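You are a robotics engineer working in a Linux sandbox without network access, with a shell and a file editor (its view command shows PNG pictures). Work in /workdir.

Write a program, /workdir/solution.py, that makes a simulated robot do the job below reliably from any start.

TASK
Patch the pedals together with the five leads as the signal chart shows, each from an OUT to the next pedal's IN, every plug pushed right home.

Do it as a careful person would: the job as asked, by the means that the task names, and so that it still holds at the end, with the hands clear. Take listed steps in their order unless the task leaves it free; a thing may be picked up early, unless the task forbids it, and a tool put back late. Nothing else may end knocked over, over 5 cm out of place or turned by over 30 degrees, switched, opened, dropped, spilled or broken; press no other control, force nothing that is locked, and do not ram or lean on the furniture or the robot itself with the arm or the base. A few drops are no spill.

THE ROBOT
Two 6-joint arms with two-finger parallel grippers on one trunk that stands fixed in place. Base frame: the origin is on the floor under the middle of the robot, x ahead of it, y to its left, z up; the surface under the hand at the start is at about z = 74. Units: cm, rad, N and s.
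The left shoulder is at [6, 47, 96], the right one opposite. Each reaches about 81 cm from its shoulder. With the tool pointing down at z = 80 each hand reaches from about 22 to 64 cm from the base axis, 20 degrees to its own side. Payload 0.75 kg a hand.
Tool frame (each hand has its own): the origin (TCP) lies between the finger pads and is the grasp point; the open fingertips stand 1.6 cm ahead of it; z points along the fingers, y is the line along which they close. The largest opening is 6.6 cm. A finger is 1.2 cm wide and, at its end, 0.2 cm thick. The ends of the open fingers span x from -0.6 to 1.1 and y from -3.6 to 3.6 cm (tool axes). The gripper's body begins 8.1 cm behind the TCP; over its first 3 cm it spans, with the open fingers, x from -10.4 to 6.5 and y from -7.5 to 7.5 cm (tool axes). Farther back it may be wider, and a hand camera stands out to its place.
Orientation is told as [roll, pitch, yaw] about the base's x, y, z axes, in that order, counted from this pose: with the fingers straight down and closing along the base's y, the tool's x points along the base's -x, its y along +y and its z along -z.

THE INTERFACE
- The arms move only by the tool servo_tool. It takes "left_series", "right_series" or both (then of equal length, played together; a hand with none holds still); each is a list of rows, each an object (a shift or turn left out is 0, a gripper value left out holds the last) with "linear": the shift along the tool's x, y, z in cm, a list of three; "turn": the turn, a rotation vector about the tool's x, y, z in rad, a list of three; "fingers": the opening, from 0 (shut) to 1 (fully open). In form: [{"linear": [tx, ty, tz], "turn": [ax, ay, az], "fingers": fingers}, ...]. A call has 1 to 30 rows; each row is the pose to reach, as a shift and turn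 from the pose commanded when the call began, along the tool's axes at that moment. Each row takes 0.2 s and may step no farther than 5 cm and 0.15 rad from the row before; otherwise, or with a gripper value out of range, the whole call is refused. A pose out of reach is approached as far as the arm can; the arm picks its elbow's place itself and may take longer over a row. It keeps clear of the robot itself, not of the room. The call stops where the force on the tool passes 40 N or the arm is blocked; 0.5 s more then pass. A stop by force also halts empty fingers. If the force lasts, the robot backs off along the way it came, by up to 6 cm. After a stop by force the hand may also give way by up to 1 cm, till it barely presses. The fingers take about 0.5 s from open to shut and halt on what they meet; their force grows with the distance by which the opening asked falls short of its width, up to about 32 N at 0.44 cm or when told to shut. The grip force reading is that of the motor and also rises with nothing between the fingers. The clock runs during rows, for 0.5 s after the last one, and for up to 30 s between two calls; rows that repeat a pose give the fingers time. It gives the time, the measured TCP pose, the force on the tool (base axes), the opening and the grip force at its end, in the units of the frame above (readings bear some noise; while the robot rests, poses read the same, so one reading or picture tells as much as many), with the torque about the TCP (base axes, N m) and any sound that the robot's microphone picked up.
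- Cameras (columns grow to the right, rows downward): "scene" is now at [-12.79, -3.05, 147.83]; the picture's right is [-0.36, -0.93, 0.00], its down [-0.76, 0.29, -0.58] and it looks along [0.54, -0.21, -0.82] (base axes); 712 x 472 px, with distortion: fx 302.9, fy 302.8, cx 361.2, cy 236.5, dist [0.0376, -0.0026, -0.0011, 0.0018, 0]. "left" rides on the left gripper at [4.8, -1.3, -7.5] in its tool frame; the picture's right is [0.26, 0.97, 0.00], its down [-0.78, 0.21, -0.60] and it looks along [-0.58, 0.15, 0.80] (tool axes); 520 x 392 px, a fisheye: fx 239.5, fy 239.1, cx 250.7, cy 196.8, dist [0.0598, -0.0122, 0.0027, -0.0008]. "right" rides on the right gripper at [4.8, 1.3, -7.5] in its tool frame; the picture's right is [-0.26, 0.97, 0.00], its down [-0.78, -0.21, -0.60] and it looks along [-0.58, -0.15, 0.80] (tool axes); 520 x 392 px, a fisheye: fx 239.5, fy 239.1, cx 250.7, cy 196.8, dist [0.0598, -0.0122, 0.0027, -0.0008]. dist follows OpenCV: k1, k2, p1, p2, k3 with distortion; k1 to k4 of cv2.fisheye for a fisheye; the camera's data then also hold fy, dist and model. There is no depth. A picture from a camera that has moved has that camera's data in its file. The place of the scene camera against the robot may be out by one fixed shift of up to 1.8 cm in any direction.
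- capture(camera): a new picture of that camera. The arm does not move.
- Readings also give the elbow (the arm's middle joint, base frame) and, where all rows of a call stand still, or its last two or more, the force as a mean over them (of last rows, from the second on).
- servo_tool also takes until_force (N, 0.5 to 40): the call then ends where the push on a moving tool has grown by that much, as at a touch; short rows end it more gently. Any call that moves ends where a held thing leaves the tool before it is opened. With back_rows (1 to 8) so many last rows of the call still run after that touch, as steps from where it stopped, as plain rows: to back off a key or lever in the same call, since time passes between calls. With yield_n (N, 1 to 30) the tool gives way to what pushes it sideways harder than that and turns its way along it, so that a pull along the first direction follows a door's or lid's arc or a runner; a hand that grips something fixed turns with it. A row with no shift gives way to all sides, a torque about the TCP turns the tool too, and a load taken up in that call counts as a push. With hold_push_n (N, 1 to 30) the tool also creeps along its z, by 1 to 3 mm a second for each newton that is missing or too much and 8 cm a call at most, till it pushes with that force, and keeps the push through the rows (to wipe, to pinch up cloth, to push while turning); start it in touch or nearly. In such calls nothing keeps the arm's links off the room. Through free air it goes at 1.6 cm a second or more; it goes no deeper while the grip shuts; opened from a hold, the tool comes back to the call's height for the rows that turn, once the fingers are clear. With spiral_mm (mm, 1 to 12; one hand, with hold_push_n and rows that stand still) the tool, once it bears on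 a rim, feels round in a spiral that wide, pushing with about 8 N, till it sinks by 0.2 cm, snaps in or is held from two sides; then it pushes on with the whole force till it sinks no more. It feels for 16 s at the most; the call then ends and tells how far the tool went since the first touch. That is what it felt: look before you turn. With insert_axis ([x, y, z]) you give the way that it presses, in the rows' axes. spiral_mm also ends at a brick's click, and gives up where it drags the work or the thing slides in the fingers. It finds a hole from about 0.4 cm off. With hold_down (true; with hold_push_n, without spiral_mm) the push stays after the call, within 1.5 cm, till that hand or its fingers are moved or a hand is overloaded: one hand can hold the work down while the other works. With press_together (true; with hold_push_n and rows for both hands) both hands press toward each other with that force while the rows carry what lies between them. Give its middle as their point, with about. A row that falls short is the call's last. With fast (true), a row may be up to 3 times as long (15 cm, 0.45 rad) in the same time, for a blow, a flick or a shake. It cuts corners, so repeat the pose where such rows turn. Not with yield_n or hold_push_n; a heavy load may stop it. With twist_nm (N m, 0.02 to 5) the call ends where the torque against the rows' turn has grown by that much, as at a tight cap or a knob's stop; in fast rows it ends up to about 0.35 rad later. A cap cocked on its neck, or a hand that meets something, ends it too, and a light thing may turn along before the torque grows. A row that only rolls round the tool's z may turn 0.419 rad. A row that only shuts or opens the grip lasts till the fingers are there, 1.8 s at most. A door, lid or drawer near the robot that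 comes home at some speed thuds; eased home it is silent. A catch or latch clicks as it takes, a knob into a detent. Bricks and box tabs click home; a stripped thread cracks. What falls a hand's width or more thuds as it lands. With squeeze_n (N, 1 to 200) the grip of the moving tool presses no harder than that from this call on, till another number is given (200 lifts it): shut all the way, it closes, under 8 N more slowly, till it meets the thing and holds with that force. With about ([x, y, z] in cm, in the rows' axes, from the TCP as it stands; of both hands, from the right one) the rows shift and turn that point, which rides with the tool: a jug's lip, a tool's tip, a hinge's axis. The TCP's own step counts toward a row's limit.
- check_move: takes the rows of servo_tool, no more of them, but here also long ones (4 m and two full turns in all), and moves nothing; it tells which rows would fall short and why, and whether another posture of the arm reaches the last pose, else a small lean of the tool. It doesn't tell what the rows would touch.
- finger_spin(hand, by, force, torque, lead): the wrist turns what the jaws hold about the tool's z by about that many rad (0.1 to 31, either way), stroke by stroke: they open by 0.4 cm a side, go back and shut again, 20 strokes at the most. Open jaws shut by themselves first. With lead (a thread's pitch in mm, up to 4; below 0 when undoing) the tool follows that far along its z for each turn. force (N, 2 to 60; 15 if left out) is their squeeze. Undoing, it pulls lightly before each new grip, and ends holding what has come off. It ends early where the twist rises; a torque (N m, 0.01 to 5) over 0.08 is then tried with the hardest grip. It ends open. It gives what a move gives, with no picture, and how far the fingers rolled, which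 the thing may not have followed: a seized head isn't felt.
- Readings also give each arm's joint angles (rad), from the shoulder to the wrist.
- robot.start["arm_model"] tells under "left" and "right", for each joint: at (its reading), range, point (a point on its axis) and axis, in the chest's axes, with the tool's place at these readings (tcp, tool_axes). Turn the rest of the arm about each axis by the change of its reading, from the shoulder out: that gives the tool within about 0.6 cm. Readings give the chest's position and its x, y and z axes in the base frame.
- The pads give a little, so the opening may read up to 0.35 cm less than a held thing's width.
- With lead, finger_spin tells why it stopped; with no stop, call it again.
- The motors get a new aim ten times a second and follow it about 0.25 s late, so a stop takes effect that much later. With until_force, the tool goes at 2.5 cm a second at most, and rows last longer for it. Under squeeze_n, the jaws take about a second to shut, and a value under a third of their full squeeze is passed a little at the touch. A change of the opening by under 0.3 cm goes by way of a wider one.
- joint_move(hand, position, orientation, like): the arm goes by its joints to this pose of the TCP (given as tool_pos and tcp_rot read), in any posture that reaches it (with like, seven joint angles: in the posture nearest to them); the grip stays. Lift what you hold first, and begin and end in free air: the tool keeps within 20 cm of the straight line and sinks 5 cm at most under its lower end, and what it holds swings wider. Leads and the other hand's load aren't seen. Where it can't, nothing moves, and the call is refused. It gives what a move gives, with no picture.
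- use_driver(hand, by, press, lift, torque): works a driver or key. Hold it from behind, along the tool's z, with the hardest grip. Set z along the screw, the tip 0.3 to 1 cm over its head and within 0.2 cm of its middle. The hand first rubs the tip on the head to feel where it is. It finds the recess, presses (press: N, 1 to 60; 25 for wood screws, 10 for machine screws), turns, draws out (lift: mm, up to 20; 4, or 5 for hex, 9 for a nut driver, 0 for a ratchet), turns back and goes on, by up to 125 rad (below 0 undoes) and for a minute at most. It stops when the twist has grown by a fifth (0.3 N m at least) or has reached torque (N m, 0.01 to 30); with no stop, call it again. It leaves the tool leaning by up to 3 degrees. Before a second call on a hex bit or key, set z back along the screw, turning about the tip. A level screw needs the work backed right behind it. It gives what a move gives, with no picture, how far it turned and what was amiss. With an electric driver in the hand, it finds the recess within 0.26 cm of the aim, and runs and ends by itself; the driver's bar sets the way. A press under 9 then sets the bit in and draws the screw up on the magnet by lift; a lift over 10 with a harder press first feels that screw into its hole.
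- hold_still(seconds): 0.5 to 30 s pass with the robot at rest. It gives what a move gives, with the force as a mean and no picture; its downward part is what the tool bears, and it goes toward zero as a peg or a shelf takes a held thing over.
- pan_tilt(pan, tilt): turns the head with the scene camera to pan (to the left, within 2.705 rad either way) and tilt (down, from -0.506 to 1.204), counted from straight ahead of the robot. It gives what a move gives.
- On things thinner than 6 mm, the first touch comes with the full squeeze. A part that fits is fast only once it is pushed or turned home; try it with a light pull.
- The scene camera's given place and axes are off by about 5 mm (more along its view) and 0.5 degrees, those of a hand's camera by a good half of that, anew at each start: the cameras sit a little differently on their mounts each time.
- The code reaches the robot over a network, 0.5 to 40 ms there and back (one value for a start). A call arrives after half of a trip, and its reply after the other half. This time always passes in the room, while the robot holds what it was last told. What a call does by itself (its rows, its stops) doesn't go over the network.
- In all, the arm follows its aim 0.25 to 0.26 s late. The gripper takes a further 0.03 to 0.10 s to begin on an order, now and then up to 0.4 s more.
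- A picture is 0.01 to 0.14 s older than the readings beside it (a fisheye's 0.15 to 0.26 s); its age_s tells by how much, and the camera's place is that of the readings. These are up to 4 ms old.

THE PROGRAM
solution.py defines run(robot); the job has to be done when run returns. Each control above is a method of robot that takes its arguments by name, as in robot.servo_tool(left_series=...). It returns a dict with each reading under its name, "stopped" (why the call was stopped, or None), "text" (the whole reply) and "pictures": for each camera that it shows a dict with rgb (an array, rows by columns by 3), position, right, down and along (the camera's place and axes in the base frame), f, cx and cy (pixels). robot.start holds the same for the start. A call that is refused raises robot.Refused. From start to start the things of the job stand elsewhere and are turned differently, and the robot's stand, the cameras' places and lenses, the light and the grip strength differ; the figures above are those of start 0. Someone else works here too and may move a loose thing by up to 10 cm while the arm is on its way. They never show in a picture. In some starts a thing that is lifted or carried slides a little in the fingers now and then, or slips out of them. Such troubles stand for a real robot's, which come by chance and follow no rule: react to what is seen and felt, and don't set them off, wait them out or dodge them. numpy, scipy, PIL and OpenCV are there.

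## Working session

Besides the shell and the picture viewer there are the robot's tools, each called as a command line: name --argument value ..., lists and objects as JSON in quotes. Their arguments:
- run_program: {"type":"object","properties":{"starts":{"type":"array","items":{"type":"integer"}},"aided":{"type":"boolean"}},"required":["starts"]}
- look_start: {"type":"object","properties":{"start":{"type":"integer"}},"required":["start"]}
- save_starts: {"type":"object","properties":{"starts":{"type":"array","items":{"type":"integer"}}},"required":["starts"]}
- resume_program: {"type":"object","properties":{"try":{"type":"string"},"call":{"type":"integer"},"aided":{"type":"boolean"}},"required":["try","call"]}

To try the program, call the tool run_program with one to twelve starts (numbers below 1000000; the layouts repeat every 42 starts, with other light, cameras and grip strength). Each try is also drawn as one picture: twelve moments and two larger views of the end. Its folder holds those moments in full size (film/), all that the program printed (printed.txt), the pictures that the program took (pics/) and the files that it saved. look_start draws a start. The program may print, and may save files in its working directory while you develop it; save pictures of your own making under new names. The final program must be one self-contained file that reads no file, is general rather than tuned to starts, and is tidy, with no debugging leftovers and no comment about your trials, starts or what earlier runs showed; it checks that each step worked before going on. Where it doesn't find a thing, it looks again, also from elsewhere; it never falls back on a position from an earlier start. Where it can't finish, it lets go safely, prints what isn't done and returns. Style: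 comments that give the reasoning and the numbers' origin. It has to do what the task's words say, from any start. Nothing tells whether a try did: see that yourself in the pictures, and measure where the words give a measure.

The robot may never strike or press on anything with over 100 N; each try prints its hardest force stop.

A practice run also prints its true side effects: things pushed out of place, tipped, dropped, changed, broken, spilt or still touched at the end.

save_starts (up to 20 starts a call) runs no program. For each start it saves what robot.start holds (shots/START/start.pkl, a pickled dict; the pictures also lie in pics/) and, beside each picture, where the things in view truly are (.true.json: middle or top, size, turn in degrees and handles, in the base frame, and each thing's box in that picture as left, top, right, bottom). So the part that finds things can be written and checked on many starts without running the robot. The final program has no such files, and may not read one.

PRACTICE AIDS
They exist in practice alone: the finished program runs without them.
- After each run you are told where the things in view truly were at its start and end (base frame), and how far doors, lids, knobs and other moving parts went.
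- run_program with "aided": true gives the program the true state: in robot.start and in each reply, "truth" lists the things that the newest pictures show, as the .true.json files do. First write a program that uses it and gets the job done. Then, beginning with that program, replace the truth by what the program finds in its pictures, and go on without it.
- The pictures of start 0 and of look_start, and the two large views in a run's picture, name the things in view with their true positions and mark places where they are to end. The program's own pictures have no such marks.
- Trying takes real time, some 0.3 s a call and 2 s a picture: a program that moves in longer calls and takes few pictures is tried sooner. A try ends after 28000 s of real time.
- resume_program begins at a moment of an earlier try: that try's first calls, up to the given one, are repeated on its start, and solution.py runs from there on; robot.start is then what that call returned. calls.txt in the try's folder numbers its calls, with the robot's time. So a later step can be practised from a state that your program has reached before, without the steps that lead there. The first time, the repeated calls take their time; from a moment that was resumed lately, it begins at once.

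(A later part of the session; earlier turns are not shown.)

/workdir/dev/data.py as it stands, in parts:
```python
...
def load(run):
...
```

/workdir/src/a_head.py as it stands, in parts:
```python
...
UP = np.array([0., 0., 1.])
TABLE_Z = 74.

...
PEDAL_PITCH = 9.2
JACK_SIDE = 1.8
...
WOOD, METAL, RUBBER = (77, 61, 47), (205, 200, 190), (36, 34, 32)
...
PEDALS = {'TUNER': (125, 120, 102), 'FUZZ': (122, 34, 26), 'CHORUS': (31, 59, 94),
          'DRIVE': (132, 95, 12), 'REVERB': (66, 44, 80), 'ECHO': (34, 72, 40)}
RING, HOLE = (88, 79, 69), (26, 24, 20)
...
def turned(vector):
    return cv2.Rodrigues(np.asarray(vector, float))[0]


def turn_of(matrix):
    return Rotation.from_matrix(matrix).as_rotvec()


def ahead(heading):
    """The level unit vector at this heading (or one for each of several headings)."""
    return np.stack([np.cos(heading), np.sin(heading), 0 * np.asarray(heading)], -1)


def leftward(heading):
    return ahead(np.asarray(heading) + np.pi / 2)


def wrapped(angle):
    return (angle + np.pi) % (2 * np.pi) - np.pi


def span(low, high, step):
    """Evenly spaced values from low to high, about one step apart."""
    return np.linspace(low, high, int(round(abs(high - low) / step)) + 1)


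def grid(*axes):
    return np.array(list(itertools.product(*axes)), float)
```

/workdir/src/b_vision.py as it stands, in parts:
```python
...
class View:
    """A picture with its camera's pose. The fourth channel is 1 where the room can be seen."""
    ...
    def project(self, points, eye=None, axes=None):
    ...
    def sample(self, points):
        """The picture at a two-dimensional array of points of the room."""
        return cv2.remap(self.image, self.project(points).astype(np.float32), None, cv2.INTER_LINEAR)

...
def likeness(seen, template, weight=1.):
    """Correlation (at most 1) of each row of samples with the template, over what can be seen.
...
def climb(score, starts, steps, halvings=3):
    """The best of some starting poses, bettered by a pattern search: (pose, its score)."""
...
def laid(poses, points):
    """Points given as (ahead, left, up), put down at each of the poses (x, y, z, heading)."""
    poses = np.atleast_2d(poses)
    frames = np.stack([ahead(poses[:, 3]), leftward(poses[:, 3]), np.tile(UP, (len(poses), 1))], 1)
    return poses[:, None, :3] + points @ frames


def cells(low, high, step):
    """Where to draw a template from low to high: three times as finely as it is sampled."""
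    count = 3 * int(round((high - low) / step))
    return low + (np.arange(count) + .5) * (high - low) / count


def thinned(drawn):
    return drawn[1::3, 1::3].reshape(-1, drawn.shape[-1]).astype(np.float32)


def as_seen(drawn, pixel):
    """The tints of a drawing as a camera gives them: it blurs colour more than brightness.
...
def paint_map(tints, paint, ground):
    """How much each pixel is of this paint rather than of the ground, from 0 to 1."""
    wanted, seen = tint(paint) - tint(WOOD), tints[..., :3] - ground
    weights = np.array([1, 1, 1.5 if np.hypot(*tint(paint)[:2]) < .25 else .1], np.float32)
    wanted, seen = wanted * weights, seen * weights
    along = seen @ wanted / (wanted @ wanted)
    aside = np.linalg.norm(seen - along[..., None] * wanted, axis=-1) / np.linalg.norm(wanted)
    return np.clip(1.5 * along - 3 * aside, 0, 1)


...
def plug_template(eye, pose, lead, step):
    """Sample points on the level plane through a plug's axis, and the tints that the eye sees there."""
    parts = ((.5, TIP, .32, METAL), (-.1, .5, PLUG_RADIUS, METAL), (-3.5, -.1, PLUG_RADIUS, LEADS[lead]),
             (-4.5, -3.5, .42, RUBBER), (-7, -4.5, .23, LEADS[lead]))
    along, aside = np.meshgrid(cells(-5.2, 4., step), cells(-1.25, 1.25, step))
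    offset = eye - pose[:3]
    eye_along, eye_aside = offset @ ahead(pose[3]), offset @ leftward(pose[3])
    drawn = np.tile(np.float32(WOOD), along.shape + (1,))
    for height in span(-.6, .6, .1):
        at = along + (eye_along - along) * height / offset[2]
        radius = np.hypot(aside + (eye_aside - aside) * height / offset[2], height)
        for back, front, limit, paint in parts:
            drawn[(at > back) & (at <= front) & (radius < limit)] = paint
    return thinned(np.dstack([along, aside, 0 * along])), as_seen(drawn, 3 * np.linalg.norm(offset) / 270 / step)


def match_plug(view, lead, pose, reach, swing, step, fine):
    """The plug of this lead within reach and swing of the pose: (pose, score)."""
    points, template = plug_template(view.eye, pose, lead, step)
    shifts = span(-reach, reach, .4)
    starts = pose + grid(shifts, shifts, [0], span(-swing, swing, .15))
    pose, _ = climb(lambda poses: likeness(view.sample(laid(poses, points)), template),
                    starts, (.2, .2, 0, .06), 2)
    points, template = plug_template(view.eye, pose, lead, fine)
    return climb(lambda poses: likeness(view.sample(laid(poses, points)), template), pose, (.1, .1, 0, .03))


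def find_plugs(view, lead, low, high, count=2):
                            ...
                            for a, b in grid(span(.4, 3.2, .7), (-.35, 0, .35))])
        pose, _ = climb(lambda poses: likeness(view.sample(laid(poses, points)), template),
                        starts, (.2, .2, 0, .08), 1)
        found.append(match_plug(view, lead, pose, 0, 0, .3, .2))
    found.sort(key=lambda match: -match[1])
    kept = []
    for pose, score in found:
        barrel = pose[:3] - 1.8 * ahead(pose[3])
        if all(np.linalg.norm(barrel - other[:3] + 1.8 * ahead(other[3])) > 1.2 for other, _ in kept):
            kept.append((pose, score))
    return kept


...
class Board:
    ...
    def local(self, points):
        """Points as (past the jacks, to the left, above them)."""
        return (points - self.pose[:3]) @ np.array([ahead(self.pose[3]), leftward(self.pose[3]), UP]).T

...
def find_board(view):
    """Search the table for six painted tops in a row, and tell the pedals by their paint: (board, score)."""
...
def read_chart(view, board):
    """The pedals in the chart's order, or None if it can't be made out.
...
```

View /workdir/tmp/a.png

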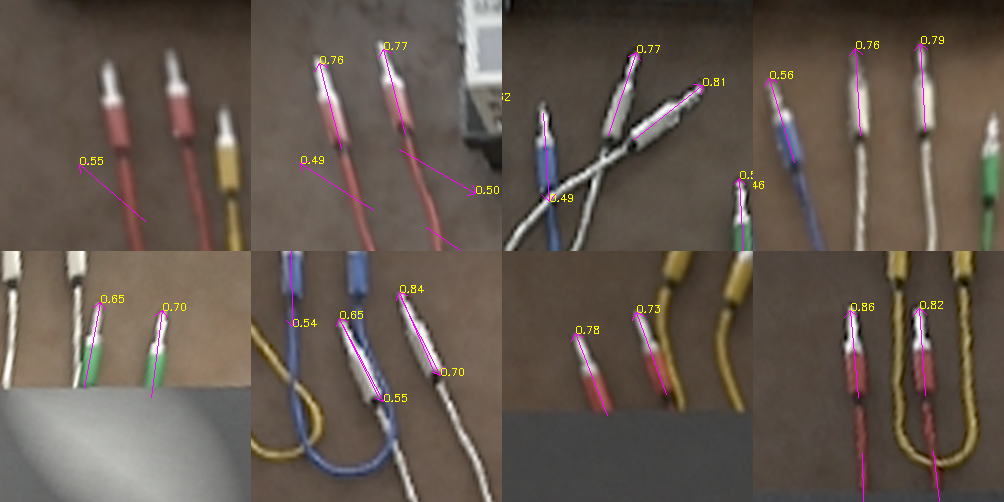

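```bash
cd /workdir && python3 - <<'E'
p='src/b_vision.py';s=open(p).read()
s=s.replace("np.clip(1.5 * along - 3 * aside, 0, 1)","np.clip(1.8 * along - 2 * aside, 0, 1)")
s=s.replace("cells(-5.2, 4., step)","cells(-5.8, 4.8, step)")
s=s.replace('''        pose, _ = climb(lambda poses: likeness(view.sample(laid(poses, points)), template),
                        starts, (.2, .2, 0, .08), 1)
        found.append(match_plug(view, lead, pose, 0, 0, .3, .2))
''','''        pose, _ = climb(lambda poses: likeness(view.sample(laid(poses, points)), template),
                        starts, (.2, .2, 0, .08), 1)
        # Shaft and cable look alike from afar, so try it the other way round as well.
        reverse = np.r_[pose[:3] - 3.2 * ahead(pose[3]), wrapped(pose[3] + np.pi)]
        found += [match_plug(view, lead, pose, 0, 0, .3, .2), match_plug(view, lead, reverse, .4, 0, .3, .2)]
''')
s=s.replace("if all(np.linalg.norm(barrel - other[:3] + 1.8 * ahead(other[3])) > 1.2 for","if all(np.linalg.norm(barrel - other[:3] + 1.8 * ahead(other[3])) > 1.3 for")
s+='''
def face_template(eye, board, pedal, low, high, step):
    """Points between two corners (left, up) of a pedal's face, from its middle, and their tints."""
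    name = board.pedals[pedal]
    eye = board.local(eye) - (0, (2.5 - pedal) * PEDAL_PITCH, 0)
    aside, height = np.meshgrid(cells(low[0], high[0], step), cells(low[1], high[1], step))

    def behind(depth):
        return aside + (eye[1] - aside) * depth / eye[0], height + (eye[2] - height) * depth / eye[0]

    # The samples lie in the plane of the rings, which stand 0.2 proud of the face.
    a, b = behind(.2)
    paint = np.float32(PEDALS[name])
    ink = np.float32(RUBBER if name in ('TUNER', 'DRIVE') else PEDALS['TUNER'])
    cover = .35 * (np.abs(a) < .32 * len(name)) * (np.abs(b - 2.2) < .37)
    for label, middle, half in (('IN', JACK_SIDE, .43), ('OUT', -JACK_SIDE, .92)):
        letters = cv2.putText(np.zeros((60, 140), np.uint8), label, (10, 50), cv2.FONT_HERSHEY_SIMPLEX, 1.5, 255, 7)
        left, top, width, tall = cv2.boundingRect(letters)
        where = np.dstack([left + width * (middle + half - a) / (2 * half), top + tall * (1.63 - b) / .63])
        cover = cover + cv2.remap(letters, where.astype(np.float32), None, cv2.INTER_LINEAR) / 255
    drawn = (paint + cover[..., None] * (ink - paint)).astype(np.float32)
    drawn[(np.abs(a) > 3.35) | (b < -.9)] = HOLE
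    for depth in (.2, .1, 0):
        a, b = behind(depth)
        drawn[np.hypot(np.abs(a) - JACK_SIDE, b) < .7] = RING
    drawn[np.hypot(np.abs(aside) - JACK_SIDE, height) < .32] = HOLE
    points = np.dstack([0 * aside, aside + (2.5 - pedal) * PEDAL_PITCH, height])
    return thinned(points), as_seen(drawn, 3 * np.linalg.norm(eye) / 240 / step)


def match_face(view, board, pedal, low, high, step, start, reach):
    """The shift (left, up) at which a part of a pedal's face fits best: (shift, score)."""
    points, template = face_template(view.eye, board, pedal, low, high, step)

    def score(shifts):
        return likeness(view.sample(laid(board.pose, points + np.c_[0 * shifts[:, 0], shifts][:, None])), template)

    shifts = span(-reach, reach, 1.7 * step)
    return climb(score, start + grid(shifts, shifts), (step, step), 4)


def find_jacks(view, board, reach, skip=()):
    """The rings in a hand's picture, within reach of where they should be: {jack: (pixel, score)}."""
    found = {}
    for pedal in range(6):
        sight = (board.jack(2 * pedal) + board.jack(2 * pedal + 1)) / 2 - view.eye
        distance = np.linalg.norm(sight)
        if min(sight @ ahead(board.pose[3]), sight @ view.axes[:, 2]) < .5 * distance or distance > 32:
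            continue
        shift, score = match_face(view, board, pedal, (-3.9, -1.6), (3.9, 2.8), .25, np.zeros(2), reach)
        for jack, middle in ((2 * pedal, JACK_SIDE), (2 * pedal + 1, -JACK_SIDE)):
            if jack in skip or score < .45:
                continue
            fine, quality = match_face(view, board, pedal, (middle - 1.3, -1.1), (middle + 1.3, 1.8), .1, shift, .35)
            ring = board.jack(jack) + fine[0] * leftward(board.pose[3]) + fine[1] * UP
            around = ring + grid((-.4, .4), (-.4, .4), (-.4, .4))
            if quality > .6 and view.sample(around[None])[..., 3].mean() > .7:
                found[jack] = view.project(ring), quality
    return found

'''
s=s.replace("    return poses[:, None, :3] + points @ frames","    return poses[:, None, :3] + points @ frames")
open(p,'w').write(s)
E
cat > src/c_arm.py <<'E'

# ---------------------------------------------------------------- the arms

DOWN = np.diag([-1., 1., -1.])


def attitude(pitch, heading=0., roll=0.):
    """Tool axes with the fingers leaning ahead by pitch, rolled about the level line at that heading."""
    return turned(heading * UP) @ turned([roll, 0, 0]) @ turned([0, -pitch, 0]) @ DOWN


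class Arm:
    """One arm, moved in the frame of the head camera's pictures.

    The motors read the joints a little wrong, and each joint stops short of its command by its friction.
    The first is calibrated once; the second is learnt from every free move and added to the commands.
    """
    JOINTS = [0, 1, 3, 4, 5, 6]  # the third of the seven readings is a joint that this arm does not have
    STIFFNESS = np.array([150, 150, 230, 60, 60, 30.])  # N m / rad, from the sag under known pushes
    FRICTION = np.array([2.5, 16, 7, 4, 4, 3.5]) / 1000  # rad by which a joint trails its command

    def __init__(self, job, name):
        self.job, self.name, self.side = job, name, 1 if name == 'left' else -1
        model, chest = job.reply['arm_model'][name], np.array(job.reply['chest position'], float)
        self.zero, self.limits = np.array(model['at'])[self.JOINTS], np.array(model['range'])[self.JOINTS]
        self.pivots = np.array(model['point'])[self.JOINTS] + chest
        self.shafts = np.array(model['axis'])[self.JOINTS]
        self.shafts /= np.linalg.norm(self.shafts, axis=1, keepdims=True)
        self.tool = np.array(model['tcp']) + chest, Rotation.from_matrix(np.array(model['tool_axes']).T).as_matrix()
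        self.joint_error, self.base_error = np.zeros(6), np.zeros(3)
        self.camera_shift, self.camera_turn = np.zeros(3), np.zeros(3)
        # Per joint: the middle and the half width of the band in which friction holds it, with covariance.
        self.band = np.c_[[0, -.004, .001, -.001, -.001, 0], self.FRICTION]
        self.band_doubt = np.array([np.diag([.003, .2 * width]) ** 2 for width in self.FRICTION])
        self.command = self.reading()[0] + .45 * UP, attitude(0)

    def get(self, key):
        return self.job.reply[f'{self.name}_{key}']

    def reading(self):
        axes = Rotation.from_euler('xyz', self.get('tcp_rot')).as_matrix() @ DOWN
        return np.array(self.get('tool_pos'), float), axes

    def forward(self, joints):
        """The tool's place and axes at these joint angles, and their Jacobian."""
        axes, shift, pivots, shafts = np.eye(3), np.zeros(3), [], []
        for pivot, shaft, angle in zip(self.pivots, self.shafts, joints - self.zero):
            pivots.append(axes @ pivot + shift)
            shafts.append(axes @ shaft)
            axes = axes @ turned(shaft * angle)
            shift = pivots[-1] - axes @ pivot
        place = axes @ self.tool[0] + shift
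        return place, axes @ self.tool[1], np.vstack([np.cross(shafts, place - pivots).T, np.array(shafts).T])

    def inverse(self, place, axes, joints):
        """The joint angles near the given ones that come closest to a pose, and the cm that are missing."""
        weights = np.array([1, 1, 1, 20, 20, 20.])  # the tool stands 20 cm from the wrist
        for _ in range(40):
            now, now_axes, jacobian = self.forward(joints)
            error, jacobian = weights * np.r_[place - now, turn_of(axes @ now_axes.T)], weights[:, None] * jacobian
            if np.linalg.norm(error) < 1e-4:
                break
            step = np.linalg.solve(jacobian.T @ jacobian + .05 * np.eye(6), jacobian.T @ error)
            joints = np.clip(joints + step * min(1, .4 / np.abs(step).max()), *self.limits.T)
        return joints, np.linalg.norm(error)

    def joints(self):
        return self.inverse(*self.reading(), np.array(self.get('joint angles'))[self.JOINTS])[0]

    def pose(self, joints=None):
        """Where the tool truly is, by the calibration."""
        place, axes, _ = self.forward((self.joints() if joints is None else joints) + self.joint_error)
        return place + self.base_error, axes

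    def joints_for(self, place, axes, near):
        return self.inverse(place - self.base_error, axes, near + self.joint_error)[0] - self.joint_error

    def stretch(self, place, axes):
        """From shoulder to wrist. The arm is straight at 60.6, and rubs hard from about 55 on."""
        return np.linalg.norm(place - self.base_error - 20 * axes[:, 2] - self.pivots[1])

    def play(self, commands, opening=None):
        """Send commanded poses as rows, with more put between them where a step is over a row's limit."""
        poses, (last, last_axes) = [], self.command
        for place, axes in commands:
            turn = turn_of(axes @ last_axes.T)
            count = int(max(np.linalg.norm(place - last) / 4.8, np.linalg.norm(turn) / .14)) + 1
            poses += [(last + (place - last) * k / count, turned(turn * k / count) @ last_axes)
                      for k in range(1, count + 1)]
            last, last_axes = place, axes
        for first in range(0, len(poses), 30):
            origin, frame = self.command
            rows = [{'linear': ((place - origin) @ frame).tolist(), 'turn': turn_of(frame.T @ axes).tolist()}
                    for place, axes in poses[first:first + 30]]
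            if opening is not None:
                rows[0]['fingers'] = min(opening / FULL_OPENING, 1.)
            reply = self.job.call('servo_tool', **{f'{self.name}_series': rows})
            self.command = poses[first:first + 30][-1]
            if reply['stopped'] or 'commanded pose is now' in reply['text']:
                self.command = self.reading()
            if reply['stopped']:
                break
        return reply

    def fingers(self, opening):
        return self.play([self.command] * 4, opening)

    def go(self, place, axes=None, via=(), speed=3., opening=None, free=True):
        """Move along straight lines through the poses in via, at speed cm a row, easing out at the end."""
        start = self.joints()
        last, last_axes = self.pose(start)
        axes = last_axes if axes is None else axes
        path, legs = [], list(via) + [(np.asarray(place, float), axes)]
        self.band_doubt += np.diag([1.5e-4, .5e-4]) ** 2 * (4 + np.sum((legs[-1][0] - last) ** 2))
        for number, (goal, goal_axes) in enumerate(legs, 1):
            turn = turn_of(goal_axes @ last_axes.T)
            length = max(np.linalg.norm(goal - last), 30 * np.linalg.norm(turn), 1e-6)
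            left = [0.]
            while left[-1] < length:
                left.append(left[-1] + (min(speed, .2 + .8 * left[-1]) if number == len(legs) else speed))
            for share in 1 - np.array(left[-2::-1]) / left[-1]:
                path.append((last + (goal - last) * share, turned(turn * share) @ last_axes))
            last, last_axes = goal, goal_axes

        # A joint that has to move is commanded to the near edge of its band, less the doubt about that
        # edge: falling short is put right by a small push more, whereas going back costs the whole band.
        joints, since, commands = start, start.copy(), []
        aim, way, travel = self.inverse(*self.command, start)[0], np.zeros(6), np.zeros(6)
        for pose in path:
            joints = self.joints_for(*pose, joints)
            for j in np.flatnonzero(np.abs(joints - since) > np.array([.6, .6, .8, 1.5, 1.5, 3]) / 1000):
                change = joints[j] - since[j]
                travel[j] = abs(change) + (travel[j] if change * way[j] > 0 else 0)
                way[j], since[j] = np.sign(change), joints[j]
                edge = np.array([1, way[j]])
                aim[j] = joints[j] + edge @ self.band[j] - .4 * way[j] * np.sqrt(edge @ self.band_doubt[j] @ edge)
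            commands.append(self.forward(aim)[:2])
        reply = self.play(commands + commands[-1:], opening)
        if free and not reply['stopped']:
            end = self.joints()
            for j in np.flatnonzero(way):
                direct = abs(travel[j] - abs(since[j] - start[j])) < 1e-4
                if direct or travel[j] > .015:
                    stuck = direct and way[j] * (end[j] - start[j]) < .0004
                    self.learn(j, way[j], aim[j] - end[j] + .002 * way[j] * stuck, stuck)
        say(self.name, 'to', np.round(place, 1), 'err', (self.pose()[0] - place).round(2), 'rot', np.degrees(turn_of(self.pose()[1] @ axes.T)).round(1), 'dq', ((self.joints() - joints) * 1e3).round(0), 'way', way.astype(int), 'c', (self.band[:, 0] * 1e3).round(0), 'w', (self.band[:, 1] * 1e3).round(0), 'F', np.round(self.get('force')), reply['stopped'] or '')  #D
        return reply

    def learn(self, joint, way, lag, at_least):
        """One Kalman step for a joint's friction band, from how far it trails after moving one way."""
        edge, doubt = np.array([1, way]), self.band_doubt[joint]
        surprise = lag - edge @ self.band[joint]
        if not at_least or surprise * way > 0:
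            gain = doubt @ edge / (edge @ doubt @ edge + .0003 ** 2)
            self.band[joint] += gain * surprise
            self.band[joint, 1] = np.clip(self.band[joint, 1], .4 * self.FRICTION[joint], 2 * self.FRICTION[joint])
            doubt -= np.outer(gain, edge @ doubt)

    def settle(self, place, axes, within=.1, tries=3, **options):
        """Go there, and repeat the move while the tool is farther off than that."""
        for _ in range(tries):
            reply = self.go(place, axes, **options)
            options.pop('via', None)
            if reply['stopped'] or np.linalg.norm(self.pose()[0] - place) < within:
                break
        return reply

    def pressing(self, place, axes, way, force, at):
        """The command for a pose reached along way, with a force borne at an offset from the tool."""
        joints = self.joints_for(place, axes, self.joints())
        jacobian = self.forward(joints)[2]
        ways = np.clip(np.linalg.solve(jacobian, np.r_[way, 0, 0, 0]) / .002, -1, 1)
        give = jacobian.T @ np.r_[force, np.cross(at, force)] / 100 / self.STIFFNESS
        return self.forward(joints + self.band[:, 0] + ways * self.band[:, 1] + give)[:2]

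E
sed -i 's/^TABLE_Z = 74.$/TABLE_Z = 74.\nFULL_OPENING = 6.6/' src/a_head.py
cat > dev/harness.py <<'E'

import pickle as _pk, time as _tm, traceback as _tb
np.set_printoptions(suppress=True,linewidth=300,precision=2)
_LOG=[];_F=[]
def say(*a):
    if not _F:_F.append(open('say.txt','w'))
    print(len(_LOG)-1,*a,file=_F[0],flush=True)
def note(**k): _LOG[-1][2].setdefault('notes',[]).append(_pk.loads(_pk.dumps(k)))
def truth(name):
    for n,k,o in _LOG[::-1]:
        P=[x for x in o.get('truth') or [] if x['name']==name]
        if P: return [(*x['centre'],x['yaw']+90,x.get('tilt')) for x in P]
def _pack(o):
    o=dict(o)
    if o.get('pictures'): o['pictures']={c:{**{k:v for k,v in p.items() if k!='rgb'},'png':cv2.imencode('.png',p['rgb'])[1]} for c,p in o['pictures'].items()}
    return o
class _Spy:
    def __init__(s,r): s.r=r;s.start=r.start;s.Refused=r.Refused;_LOG.append(('start',{},_pack(r.start)))
    def __getattr__(s,n):
        def f(**k):
            o=getattr(s.r,n)(**k);_LOG.append((n,k,_pack(o)))
            x=[l for l in o['text'].split('\n') if not l.startswith(('left','right','chest','head','time','stops so'))]
            if x and n!='capture': say('     |',' | '.join(x)[:240])
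            return o
        return f
_run=run
def run(robot):
    try:_run(_Spy(robot))
    except Exception: say(_tb.format_exc());raise
    finally:_pk.dump(_LOG,open('log.pkl','wb'))
E
cat > tmp/exp.py <<'E'
class Job:
    def __init__(s,robot): s.robot=robot;s.reply=robot.start;s.arms={n:Arm(s,n) for n in('left','right')}
    def call(s,n,**k):
        o=getattr(s.robot,n)(**k)
        if 'left_tool_pos' in o:s.reply=o
        return o
def run(robot):
    J=Job(robot)
    def park(A): A.go([33,44*A.side,100],attitude(0),speed=4.5)
    for A in J.arms.values(): park(A)
    J.call('pan_tilt',pan=0,tilt=.9);v=View(J.call('capture',camera='scene')['pictures']['scene']);b,sc=find_board(v);print(round(sc,2),read_chart(v,b))
    for A in J.arms.values():
        for op in(6.6,3,1.2,6.6):
            A.fingers(op)
            if op<6 or len(_LOG) and not A.__dict__.get('x'): J.call('capture',camera=A.name);A.x=1
        for back,lat,up,pitch,yaw,roll in((8,16,10,35,0,0),(13,2,12,40,-10,-15),(8,10.5,4,20,0,-10)):
            P=laid(b.pose,np.array([[-back,lat*A.side,up]]))[0,0];R=attitude(np.radians(pitch),b.pose[3]+np.radians(yaw*A.side),np.radians(roll*A.side))
            A.settle(P,R,within=.05);J.call('capture',camera=A.name)
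        A.go(A.pose()[0]+[-3,0,12]);park(A)
E
cat src/*.py tmp/exp.py dev/harness.py > solution.py; python3 -c "
import pickle;st=pickle.load(open('shots/0/start.pkl','rb'));print(list(st))"
```

```text
['stopped', 'text', 'time', 'left_tool_pos', 'left_tcp_rot', 'left_force', 'left_moment', 'left_opening', 'left_finger_force', 'left_joint angles', 'left_elbow', 'right_tool_pos', 'right_tcp_rot', 'right_force', 'right_moment', 'right_opening', 'right_finger_force', 'right_joint angles', 'right_elbow', 'chest position', 'chest axes', 'head pan, tilt', 'pictures', 'arm_model']
```

run_program --starts '[100,101,102,103,104,105,106,107]' --aided true

```text
start 100: the program ran to its end; ended at 61 s after 45 calls; force stops 0; side effects: none; picture: runs/014_start100/film.png
truly, at the start (base frame, cm): red patch lead middle [27.0, 24.8, 74.3]; red plug middle [35.6, 33.2, 74.6], turned -58.0 degrees; red plug middle [38.4, 28.8, 74.6], turned -58.0 degrees; yellow patch lead middle [27.6, 17.3, 74.3]; yellow plug middle [38.6, 22.2, 74.6], turned -79.0 degrees; yellow plug middle [39.6, 17.1, 74.6], turned -79.0 degrees; blue patch lead middle [31.2, 8.7, 74.3]; blue plug middle [42.8, 5.3, 74.6], turned -119.0 degrees; blue plug middle [40.3, 0.7, 74.6], turned -119.0 degrees; white patch lead middle [29.7, -10.8, 74.3]; white plug middle [41.3, -10.9, 74.6], turned -96.0 degrees; white plug middle [40.8, -16.1, 74.6], turned -96.0 degrees; green patch lead middle [21.7, -23.6, 74.3]; green plug middle [31.3, -16.4, 74.6], turned -65.0 degrees; green plug middle [33.5, -21.1, 74.6], turned -65.0 degrees; pedalboard middle [56.2, 9.2, 78.5], turned -93.0 degrees
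truly, at the end (base frame, cm): red patch lead middle [27.0, 24.8, 74.3]; red plug middle [35.6, 33.2, 74.6], turned -58.0 degrees; red plug middle [38.4, 28.8, 74.6], turned -58.0 degrees; yellow patch lead middle [27.6, 17.3, 74.3]; yellow plug middle [38.6, 22.2, 74.6], turned -79.0 degrees; yellow plug middle [39.6, 17.1, 74.6], turned -79.0 degrees; blue patch lead middle [31.2, 8.7, 74.3]; blue plug middle [42.8, 5.3, 74.6], turned -119.0 degrees; blue plug middle [40.3, 0.7, 74.6], turned -119.0 degrees; white patch lead middle [29.7, -10.8, 74.3]; white plug middle [41.3, -10.9, 74.6], turned -96.0 degrees; white plug middle [40.8, -16.1, 74.6], turned -96.0 degrees; green patch lead middle [21.7, -23.6, 74.3]; green plug middle [31.3, -16.4, 74.6], turned -65.0 degrees; green plug middle [33.5, -21.1, 74.6], turned -65.0 degrees
0.77 ['TUNER', 'CHORUS', 'FUZZ', 'DRIVE', 'ECHO', 'REVERB']

start 101: the program ran to its end; ended at 64 s after 46 calls; force stops 0; side effects: none; picture: runs/014_start101/film.png
truly, at the start (base frame, cm): red patch lead middle [25.5, 36.8, 74.3]; red plug middle [37.0, 33.2, 74.6], turned -120.0 degrees; red plug middle [34.4, 28.7, 74.6], turned -120.0 degrees; yellow patch lead middle [20.2, 5.8, 74.3]; yellow plug middle [30.8, 11.5, 74.6], turned -74.0 degrees; yellow plug middle [32.3, 6.5, 74.6], turned -74.0 degrees; blue patch lead middle [20.6, -2.7, 74.3]; blue plug middle [32.6, -1.2, 74.6], turned -95.0 degrees; blue plug middle [32.1, -6.4, 74.6], turned -95.0 degrees; white patch lead middle [24.1, -7.7, 74.5]; white plug middle [35.4, -12.0, 74.6], turned -123.0 degrees; white plug middle [32.5, -16.4, 74.6], turned -123.0 degrees; green patch lead middle [25.0, -32.6, 74.3]; green plug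 middle [36.8, -29.8, 74.6], turned -89.0 degrees; green plug middle [36.9, -35.0, 74.6], turned -89.0 degrees; pedalboard middle [50.1, -1.0, 78.5], turned -86.0 degrees
truly, at the end (base frame, cm): red patch lead middle [25.5, 36.8, 74.3]; red plug middle [37.0, 33.2, 74.6], turned -120.0 degrees; red plug middle [34.4, 28.7, 74.6], turned -120.0 degrees; yellow patch lead middle [20.2, 5.8, 74.3]; yellow plug middle [30.8, 11.5, 74.6], turned -74.0 degrees; yellow plug middle [32.3, 6.5, 74.6], turned -74.0 degrees; blue patch lead middle [20.6, -2.7, 74.3]; blue plug middle [32.6, -1.2, 74.6], turned -95.0 degrees; blue plug middle [32.1, -6.4, 74.6], turned -95.0 degrees; white patch lead middle [24.1, -7.7, 74.5]; white plug middle [35.4, -12.0, 74.6], turned -123.0 degrees; white plug middle [32.5, -16.4, 74.6], turned -123.0 degrees; green patch lead middle [25.0, -32.6, 74.3]; green plug middle [36.8, -29.8, 74.6], turned -89.0 degrees; green plug middle [36.9, -35.0, 74.6], turned -89.0 degrees; scrap tray middle [31.5, 80.3, 75.5], turned -90.0 degrees
0.78 ['TUNER', 'CHORUS', 'FUZZ', 'DRIVE', 'ECHO', 'REVERB']

start 102: the program ran to its end; ended at 61 s after 44 calls; force stops 0; side effects: none; picture: runs/014_start102/film.png
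truly, at the start (base frame, cm): red patch lead middle [44.7, 43.1, 74.3]; red plug middle [56.7, 41.9, 74.6], turned -108.0 degrees; red plug middle [55.1, 37.0, 74.6], turned -108.0 degrees; yellow patch lead middle [33.8, 31.1, 74.3]; yellow plug middle [45.3, 27.3, 74.6], turned -121.0 degrees; yellow plug middle [42.6, 22.8, 74.6], turned -121.0 degrees; blue patch lead middle [32.7, 10.0, 74.3]; blue plug middle [44.8, 8.6, 74.6], turned -109.0 degrees; blue plug middle [43.1, 3.7, 74.6], turned -109.0 degrees; white patch lead middle [27.2, -12.0, 74.3]; white plug middle [39.2, -10.7, 74.6], turned -96.0 degrees; white plug middle [38.7, -15.9, 74.6], turned -96.0 degrees; green patch lead middle [30.8, -30.7, 74.3]; green plug middle [41.7, -25.5, 74.6], turned -77.0 degrees; green plug middle [42.9, -30.6, 74.6], turned -77.0 degrees; pedalboard middle [56.9, 0.6, 78.5], turned -90.0 degrees
truly, at the end (base frame, cm): red patch lead middle [44.7, 43.1, 74.3]; red plug middle [56.7, 41.9, 74.6], turned -108.0 degrees; red plug middle [55.1, 37.0, 74.6], turned -108.0 degrees; yellow patch lead middle [33.8, 31.1, 74.3]; yellow plug middle [45.3, 27.3, 74.6], turned -121.0 degrees; yellow plug middle [42.6, 22.8, 74.6], turned -121.0 degrees; blue patch lead middle [32.7, 10.0, 74.3]; blue plug middle [44.8, 8.6, 74.6], turned -109.0 degrees; blue plug middle [43.1, 3.7, 74.6], turned -109.0 degrees; white patch lead middle [27.2, -12.0, 74.3]; white plug middle [39.2, -10.7, 74.6], turned -96.0 degrees; white plug middle [38.7, -15.9, 74.6], turned -96.0 degrees; green patch lead middle [30.8, -30.7, 74.3]; green plug middle [41.7, -25.5, 74.6], turned -77.0 degrees; green plug middle [42.9, -30.6, 74.6], turned -77.0 degrees
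0.78 ['TUNER', 'CHORUS', 'FUZZ', 'DRIVE', 'ECHO', 'REVERB']

start 103: the program ran to its end; ended at 62 s after 45 calls; force stops 0; side effects: none; picture: runs/014_start103/film.png
truly, at the start (base frame, cm): red patch lead middle [44.6, 36.0, 74.3]; red plug middle [56.6, 37.8, 74.6], turned -94.0 degrees; red plug middle [56.2, 32.6, 74.6], turned -94.0 degrees; yellow patch lead middle [34.2, 20.7, 74.3]; yellow plug middle [45.9, 23.5, 74.6], turned -89.0 degrees; yellow plug middle [46.0, 18.3, 74.6], turned -89.0 degrees; blue patch lead middle [33.2, -5.1, 74.3]; blue plug middle [42.4, 2.7, 74.6], turned -62.0 degrees; blue plug middle [44.9, -1.9, 74.6], turned -62.0 degrees; white patch lead middle [33.7, -13.4, 74.3]; white plug middle [44.8, -8.7, 74.6], turned -79.0 degrees; white plug middle [45.7, -13.8, 74.6], turned -79.0 degrees; green patch lead middle [32.2, -30.1, 74.3]; green plug middle [42.2, -23.4, 74.6], turned -68.0 degrees; green plug middle [44.1, -28.2, 74.6], turned -68.0 degrees; pedalboard middle [58.9, 0.3, 78.5], turned -89.0 degrees
truly, at the end (base frame, cm): red patch lead middle [44.6, 36.0, 74.3]; red plug middle [56.6, 37.8, 74.6], turned -94.0 degrees; red plug middle [56.2, 32.6, 74.6], turned -94.0 degrees; yellow patch lead middle [34.2, 20.7, 74.3]; yellow plug middle [45.9, 23.5, 74.6], turned -89.0 degrees; yellow plug middle [46.0, 18.3, 74.6], turned -89.0 degrees; blue patch lead middle [33.2, -5.1, 74.3]; blue plug middle [42.4, 2.7, 74.6], turned -62.0 degrees; blue plug middle [44.9, -1.9, 74.6], turned -62.0 degrees; white patch lead middle [33.7, -13.4, 74.3]; white plug middle [44.8, -8.7, 74.6], turned -79.0 degrees; white plug middle [45.7, -13.8, 74.6], turned -79.0 degrees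; green patch lead middle [32.2, -30.1, 74.3]; green plug middle [42.2, -23.4, 74.6], turned -68.0 degrees; green plug middle [44.1, -28.2, 74.6], turned -68.0 degrees
0.75 ['TUNER', 'CHORUS', 'FUZZ', 'DRIVE', 'ECHO', 'REVERB']

start 104: the program ran to its end; ended at 63 s after 45 calls; force stops 0; side effects: none; picture: runs/014_start104/film.png
truly, at the start (base frame, cm): red patch lead middle [30.4, 30.6, 74.3]; red plug middle [39.9, 38.1, 74.6], turned -64.0 degrees; red plug middle [42.2, 33.4, 74.6], turned -64.0 degrees; yellow patch lead middle [32.7, 21.3, 74.3]; yellow plug middle [44.4, 24.2, 74.6], turned -89.0 degrees; yellow plug middle [44.5, 19.0, 74.6], turned -88.0 degrees; blue patch lead middle [28.3, -0.4, 74.5]; blue plug middle [40.2, 2.7, 74.6], turned -87.0 degrees; blue plug middle [40.1, -2.0, 74.6], turned -85.0 degrees; white patch lead middle [34.2, -3.5, 74.7]; white plug middle [44.1, -8.3, 74.7], turned 72.0 degrees; white plug middle [42.6, -11.8, 74.7], turned 38.0 degrees; green patch lead middle [22.1, -20.7, 74.3]; green plug middle [33.8, -17.7, 74.6], turned -88.0 degrees; green plug middle [34.0, -22.9, 74.6], turned -88.0 degrees; pedalboard middle [57.0, 2.0, 78.5], turned -92.0 degrees
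truly, at the end (base frame, cm): red patch lead middle [30.4, 30.6, 74.3]; red plug middle [39.9, 38.1, 74.6], turned -64.0 degrees; red plug middle [42.2, 33.4, 74.6], turned -64.0 degrees; yellow patch lead middle [32.7, 21.3, 74.3]; yellow plug middle [44.4, 24.2, 74.6], turned -89.0 degrees; yellow plug middle [44.5, 19.0, 74.6], turned -88.0 degrees; blue patch lead middle [28.3, -0.4, 74.5]; blue plug middle [40.2, 2.7, 74.6], turned -87.0 degrees; blue plug middle [40.1, -2.0, 74.6], turned -85.0 degrees; white patch lead middle [34.2, -3.5, 74.7]; white plug middle [44.1, -8.3, 74.7], turned 72.0 degrees; white plug middle [42.6, -11.8, 74.7], turned 38.0 degrees; green patch lead middle [22.1, -20.7, 74.3]; green plug middle [33.8, -17.7, 74.6], turned -88.0 degrees; green plug middle [34.0, -22.9, 74.6], turned -88.0 degrees
0.76 ['TUNER', 'CHORUS', 'FUZZ', 'DRIVE', 'ECHO', 'REVERB']

start 105: the program ran to its end; ended at 61 s after 45 calls; force stops 0; side effects: none; picture: runs/014_start105/film.png
truly, at the start (base frame, cm): red patch lead middle [27.2, 18.7, 74.3]; red plug middle [38.9, 21.6, 74.6], turned -89.0 degrees; red plug middle [39.1, 16.4, 74.6], turned -89.0 degrees; yellow patch lead middle [29.4, 8.6, 74.3]; yellow plug middle [40.9, 12.3, 74.6], turned -85.0 degrees; yellow plug middle [41.4, 7.1, 74.6], turned -85.0 degrees; blue patch lead middle [28.2, -5.1, 74.3]; blue plug middle [40.3, -5.1, 74.6], turned -102.0 degrees; blue plug middle [39.2, -10.1, 74.6], turned -102.0 degrees; white patch lead middle [26.5, -22.9, 74.3]; white plug middle [37.1, -17.2, 74.6], turned -74.0 degrees; white plug middle [38.5, -22.2, 74.6], turned -74.0 degrees; green patch lead middle [21.1, -34.2, 74.3]; green plug middle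 [31.7, -28.5, 74.6], turned -74.0 degrees; green plug middle [33.2, -33.5, 74.6], turned -74.0 degrees; pedalboard middle [56.6, -3.8, 78.5], turned -87.0 degrees
truly, at the end (base frame, cm): red patch lead middle [27.2, 18.7, 74.3]; red plug middle [38.9, 21.6, 74.6], turned -89.0 degrees; red plug middle [39.1, 16.4, 74.6], turned -89.0 degrees; yellow patch lead middle [29.4, 8.6, 74.3]; yellow plug middle [40.9, 12.3, 74.6], turned -85.0 degrees; yellow plug middle [41.4, 7.1, 74.6], turned -85.0 degrees; blue patch lead middle [28.2, -5.1, 74.3]; blue plug middle [40.3, -5.1, 74.6], turned -102.0 degrees; blue plug middle [39.2, -10.1, 74.6], turned -102.0 degrees; white patch lead middle [26.5, -22.9, 74.3]; white plug middle [37.1, -17.2, 74.6], turned -74.0 degrees; white plug middle [38.5, -22.2, 74.6], turned -74.0 degrees; green patch lead middle [21.1, -34.2, 74.3]; green plug middle [31.7, -28.5, 74.6], turned -74.0 degrees; green plug middle [33.2, -33.5, 74.6], turned -74.0 degrees; scrap tray middle [36.5, 75.3, 75.5], turned -90.0 degrees
0.78 ['TUNER', 'CHORUS', 'FUZZ', 'DRIVE', 'ECHO', 'REVERB']

start 106: the program ran to its end; ended at 63 s after 45 calls; force stops 0; side effects: none; picture: runs/014_start106/film.png
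truly, at the start (base frame, cm): red patch lead middle [31.6, 35.0, 74.3]; red plug middle [43.4, 37.6, 74.6], turned -90.0 degrees; red plug middle [43.4, 32.4, 74.6], turned -90.0 degrees; yellow patch lead middle [29.8, 14.2, 74.3]; yellow plug middle [41.6, 16.6, 74.6], turned -91.0 degrees; yellow plug middle [41.5, 11.4, 74.6], turned -91.0 degrees; blue patch lead middle [28.1, -1.1, 74.5]; blue plug middle [40.1, 1.7, 74.6], turned -88.0 degrees; blue plug middle [39.7, -2.6, 74.6], turned -84.0 degrees; white patch lead middle [27.3, -7.0, 74.5]; white plug middle [39.2, -7.4, 74.6], turned -104.0 degrees; white plug middle [38.2, -12.5, 74.6], turned -103.0 degrees; green patch lead middle [21.0, -25.3, 74.3]; green plug middle [31.2, -18.9, 74.6], turned -70.0 degrees; green plug middle [33.0, -23.7, 74.6], turned -70.0 degrees; pedalboard middle [55.5, 1.1, 78.5], turned -88.0 degrees
truly, at the end (base frame, cm): red patch lead middle [31.6, 35.0, 74.3]; red plug middle [43.4, 37.6, 74.6], turned -90.0 degrees; red plug middle [43.4, 32.4, 74.6], turned -90.0 degrees; yellow patch lead middle [29.8, 14.2, 74.3]; yellow plug middle [41.6, 16.6, 74.6], turned -91.0 degrees; yellow plug middle [41.5, 11.4, 74.6], turned -91.0 degrees; blue patch lead middle [28.1, -1.1, 74.5]; blue plug middle [40.1, 1.7, 74.6], turned -88.0 degrees; blue plug middle [39.7, -2.6, 74.6], turned -84.0 degrees; white patch lead middle [27.3, -7.0, 74.5]; white plug middle [39.2, -7.4, 74.6], turned -104.0 degrees; white plug middle [38.2, -12.5, 74.6], turned -103.0 degrees; green patch lead middle [21.0, -25.3, 74.3]; green plug middle [31.2, -18.9, 74.6], turned -70.0 degrees; green plug middle [33.0, -23.7, 74.6], turned -70.0 degrees
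0.76 ['TUNER', 'CHORUS', 'FUZZ', 'DRIVE', 'ECHO', 'REVERB']

start 107: the program ran to its end; ended at 62 s after 45 calls; force stops 0; side effects: none; picture: runs/014_start107/film.png
truly, at the start (base frame, cm): red patch lead middle [23.1, 24.1, 74.3]; red plug middle [31.4, 32.9, 74.6], turned -56.0 degrees; red plug middle [34.4, 28.6, 74.6], turned -56.0 degrees; yellow patch lead middle [27.1, 11.4, 74.3]; yellow plug middle [38.2, 16.1, 74.6], turned -80.0 degrees; yellow plug middle [39.2, 11.0, 74.6], turned -80.0 degrees; blue patch lead middle [26.1, 2.5, 74.5]; blue plug middle [38.2, 5.1, 74.6], turned -89.0 degrees; blue plug middle [37.8, -0.2, 74.6], turned -90.0 degrees; white patch lead middle [30.6, -3.5, 74.3]; white plug middle [42.4, -4.0, 74.6], turned -106.0 degrees; white plug middle [41.6, -9.0, 74.6], turned -106.0 degrees; green patch lead middle [21.4, -21.9, 74.3]; green plug middle [32.9, -18.3, 74.6], turned -85.0 degrees; green plug middle [33.4, -23.5, 74.6], turned -85.0 degrees; pedalboard middle [55.3, 4.0, 78.5], turned -92.0 degrees
truly, at the end (base frame, cm): red patch lead middle [23.1, 24.1, 74.3]; red plug middle [31.4, 32.9, 74.6], turned -56.0 degrees; red plug middle [34.4, 28.6, 74.6], turned -56.0 degrees; yellow patch lead middle [27.1, 11.4, 74.3]; yellow plug middle [38.2, 16.1, 74.6], turned -80.0 degrees; yellow plug middle [39.2, 11.0, 74.6], turned -80.0 degrees; blue patch lead middle [26.1, 2.5, 74.5]; blue plug middle [38.2, 5.1, 74.6], turned -89.0 degrees; blue plug middle [37.8, -0.2, 74.6], turned -90.0 degrees; white patch lead middle [30.6, -3.5, 74.3]; white plug middle [42.4, -4.0, 74.6], turned -106.0 degrees; white plug middle [41.6, -9.0, 74.6], turned -106.0 degrees; green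 patch lead middle [21.4, -21.9, 74.3]; green plug middle [32.9, -18.3, 74.6], turned -85.0 degrees; green plug middle [33.4, -23.5, 74.6], turned -85.0 degrees; valve holder middle [41.5, -80.4, 75.3], turned -90.0 degrees
0.79 ['TUNER', 'CHORUS', 'FUZZ', 'DRIVE', 'ECHO', 'REVERB']
```

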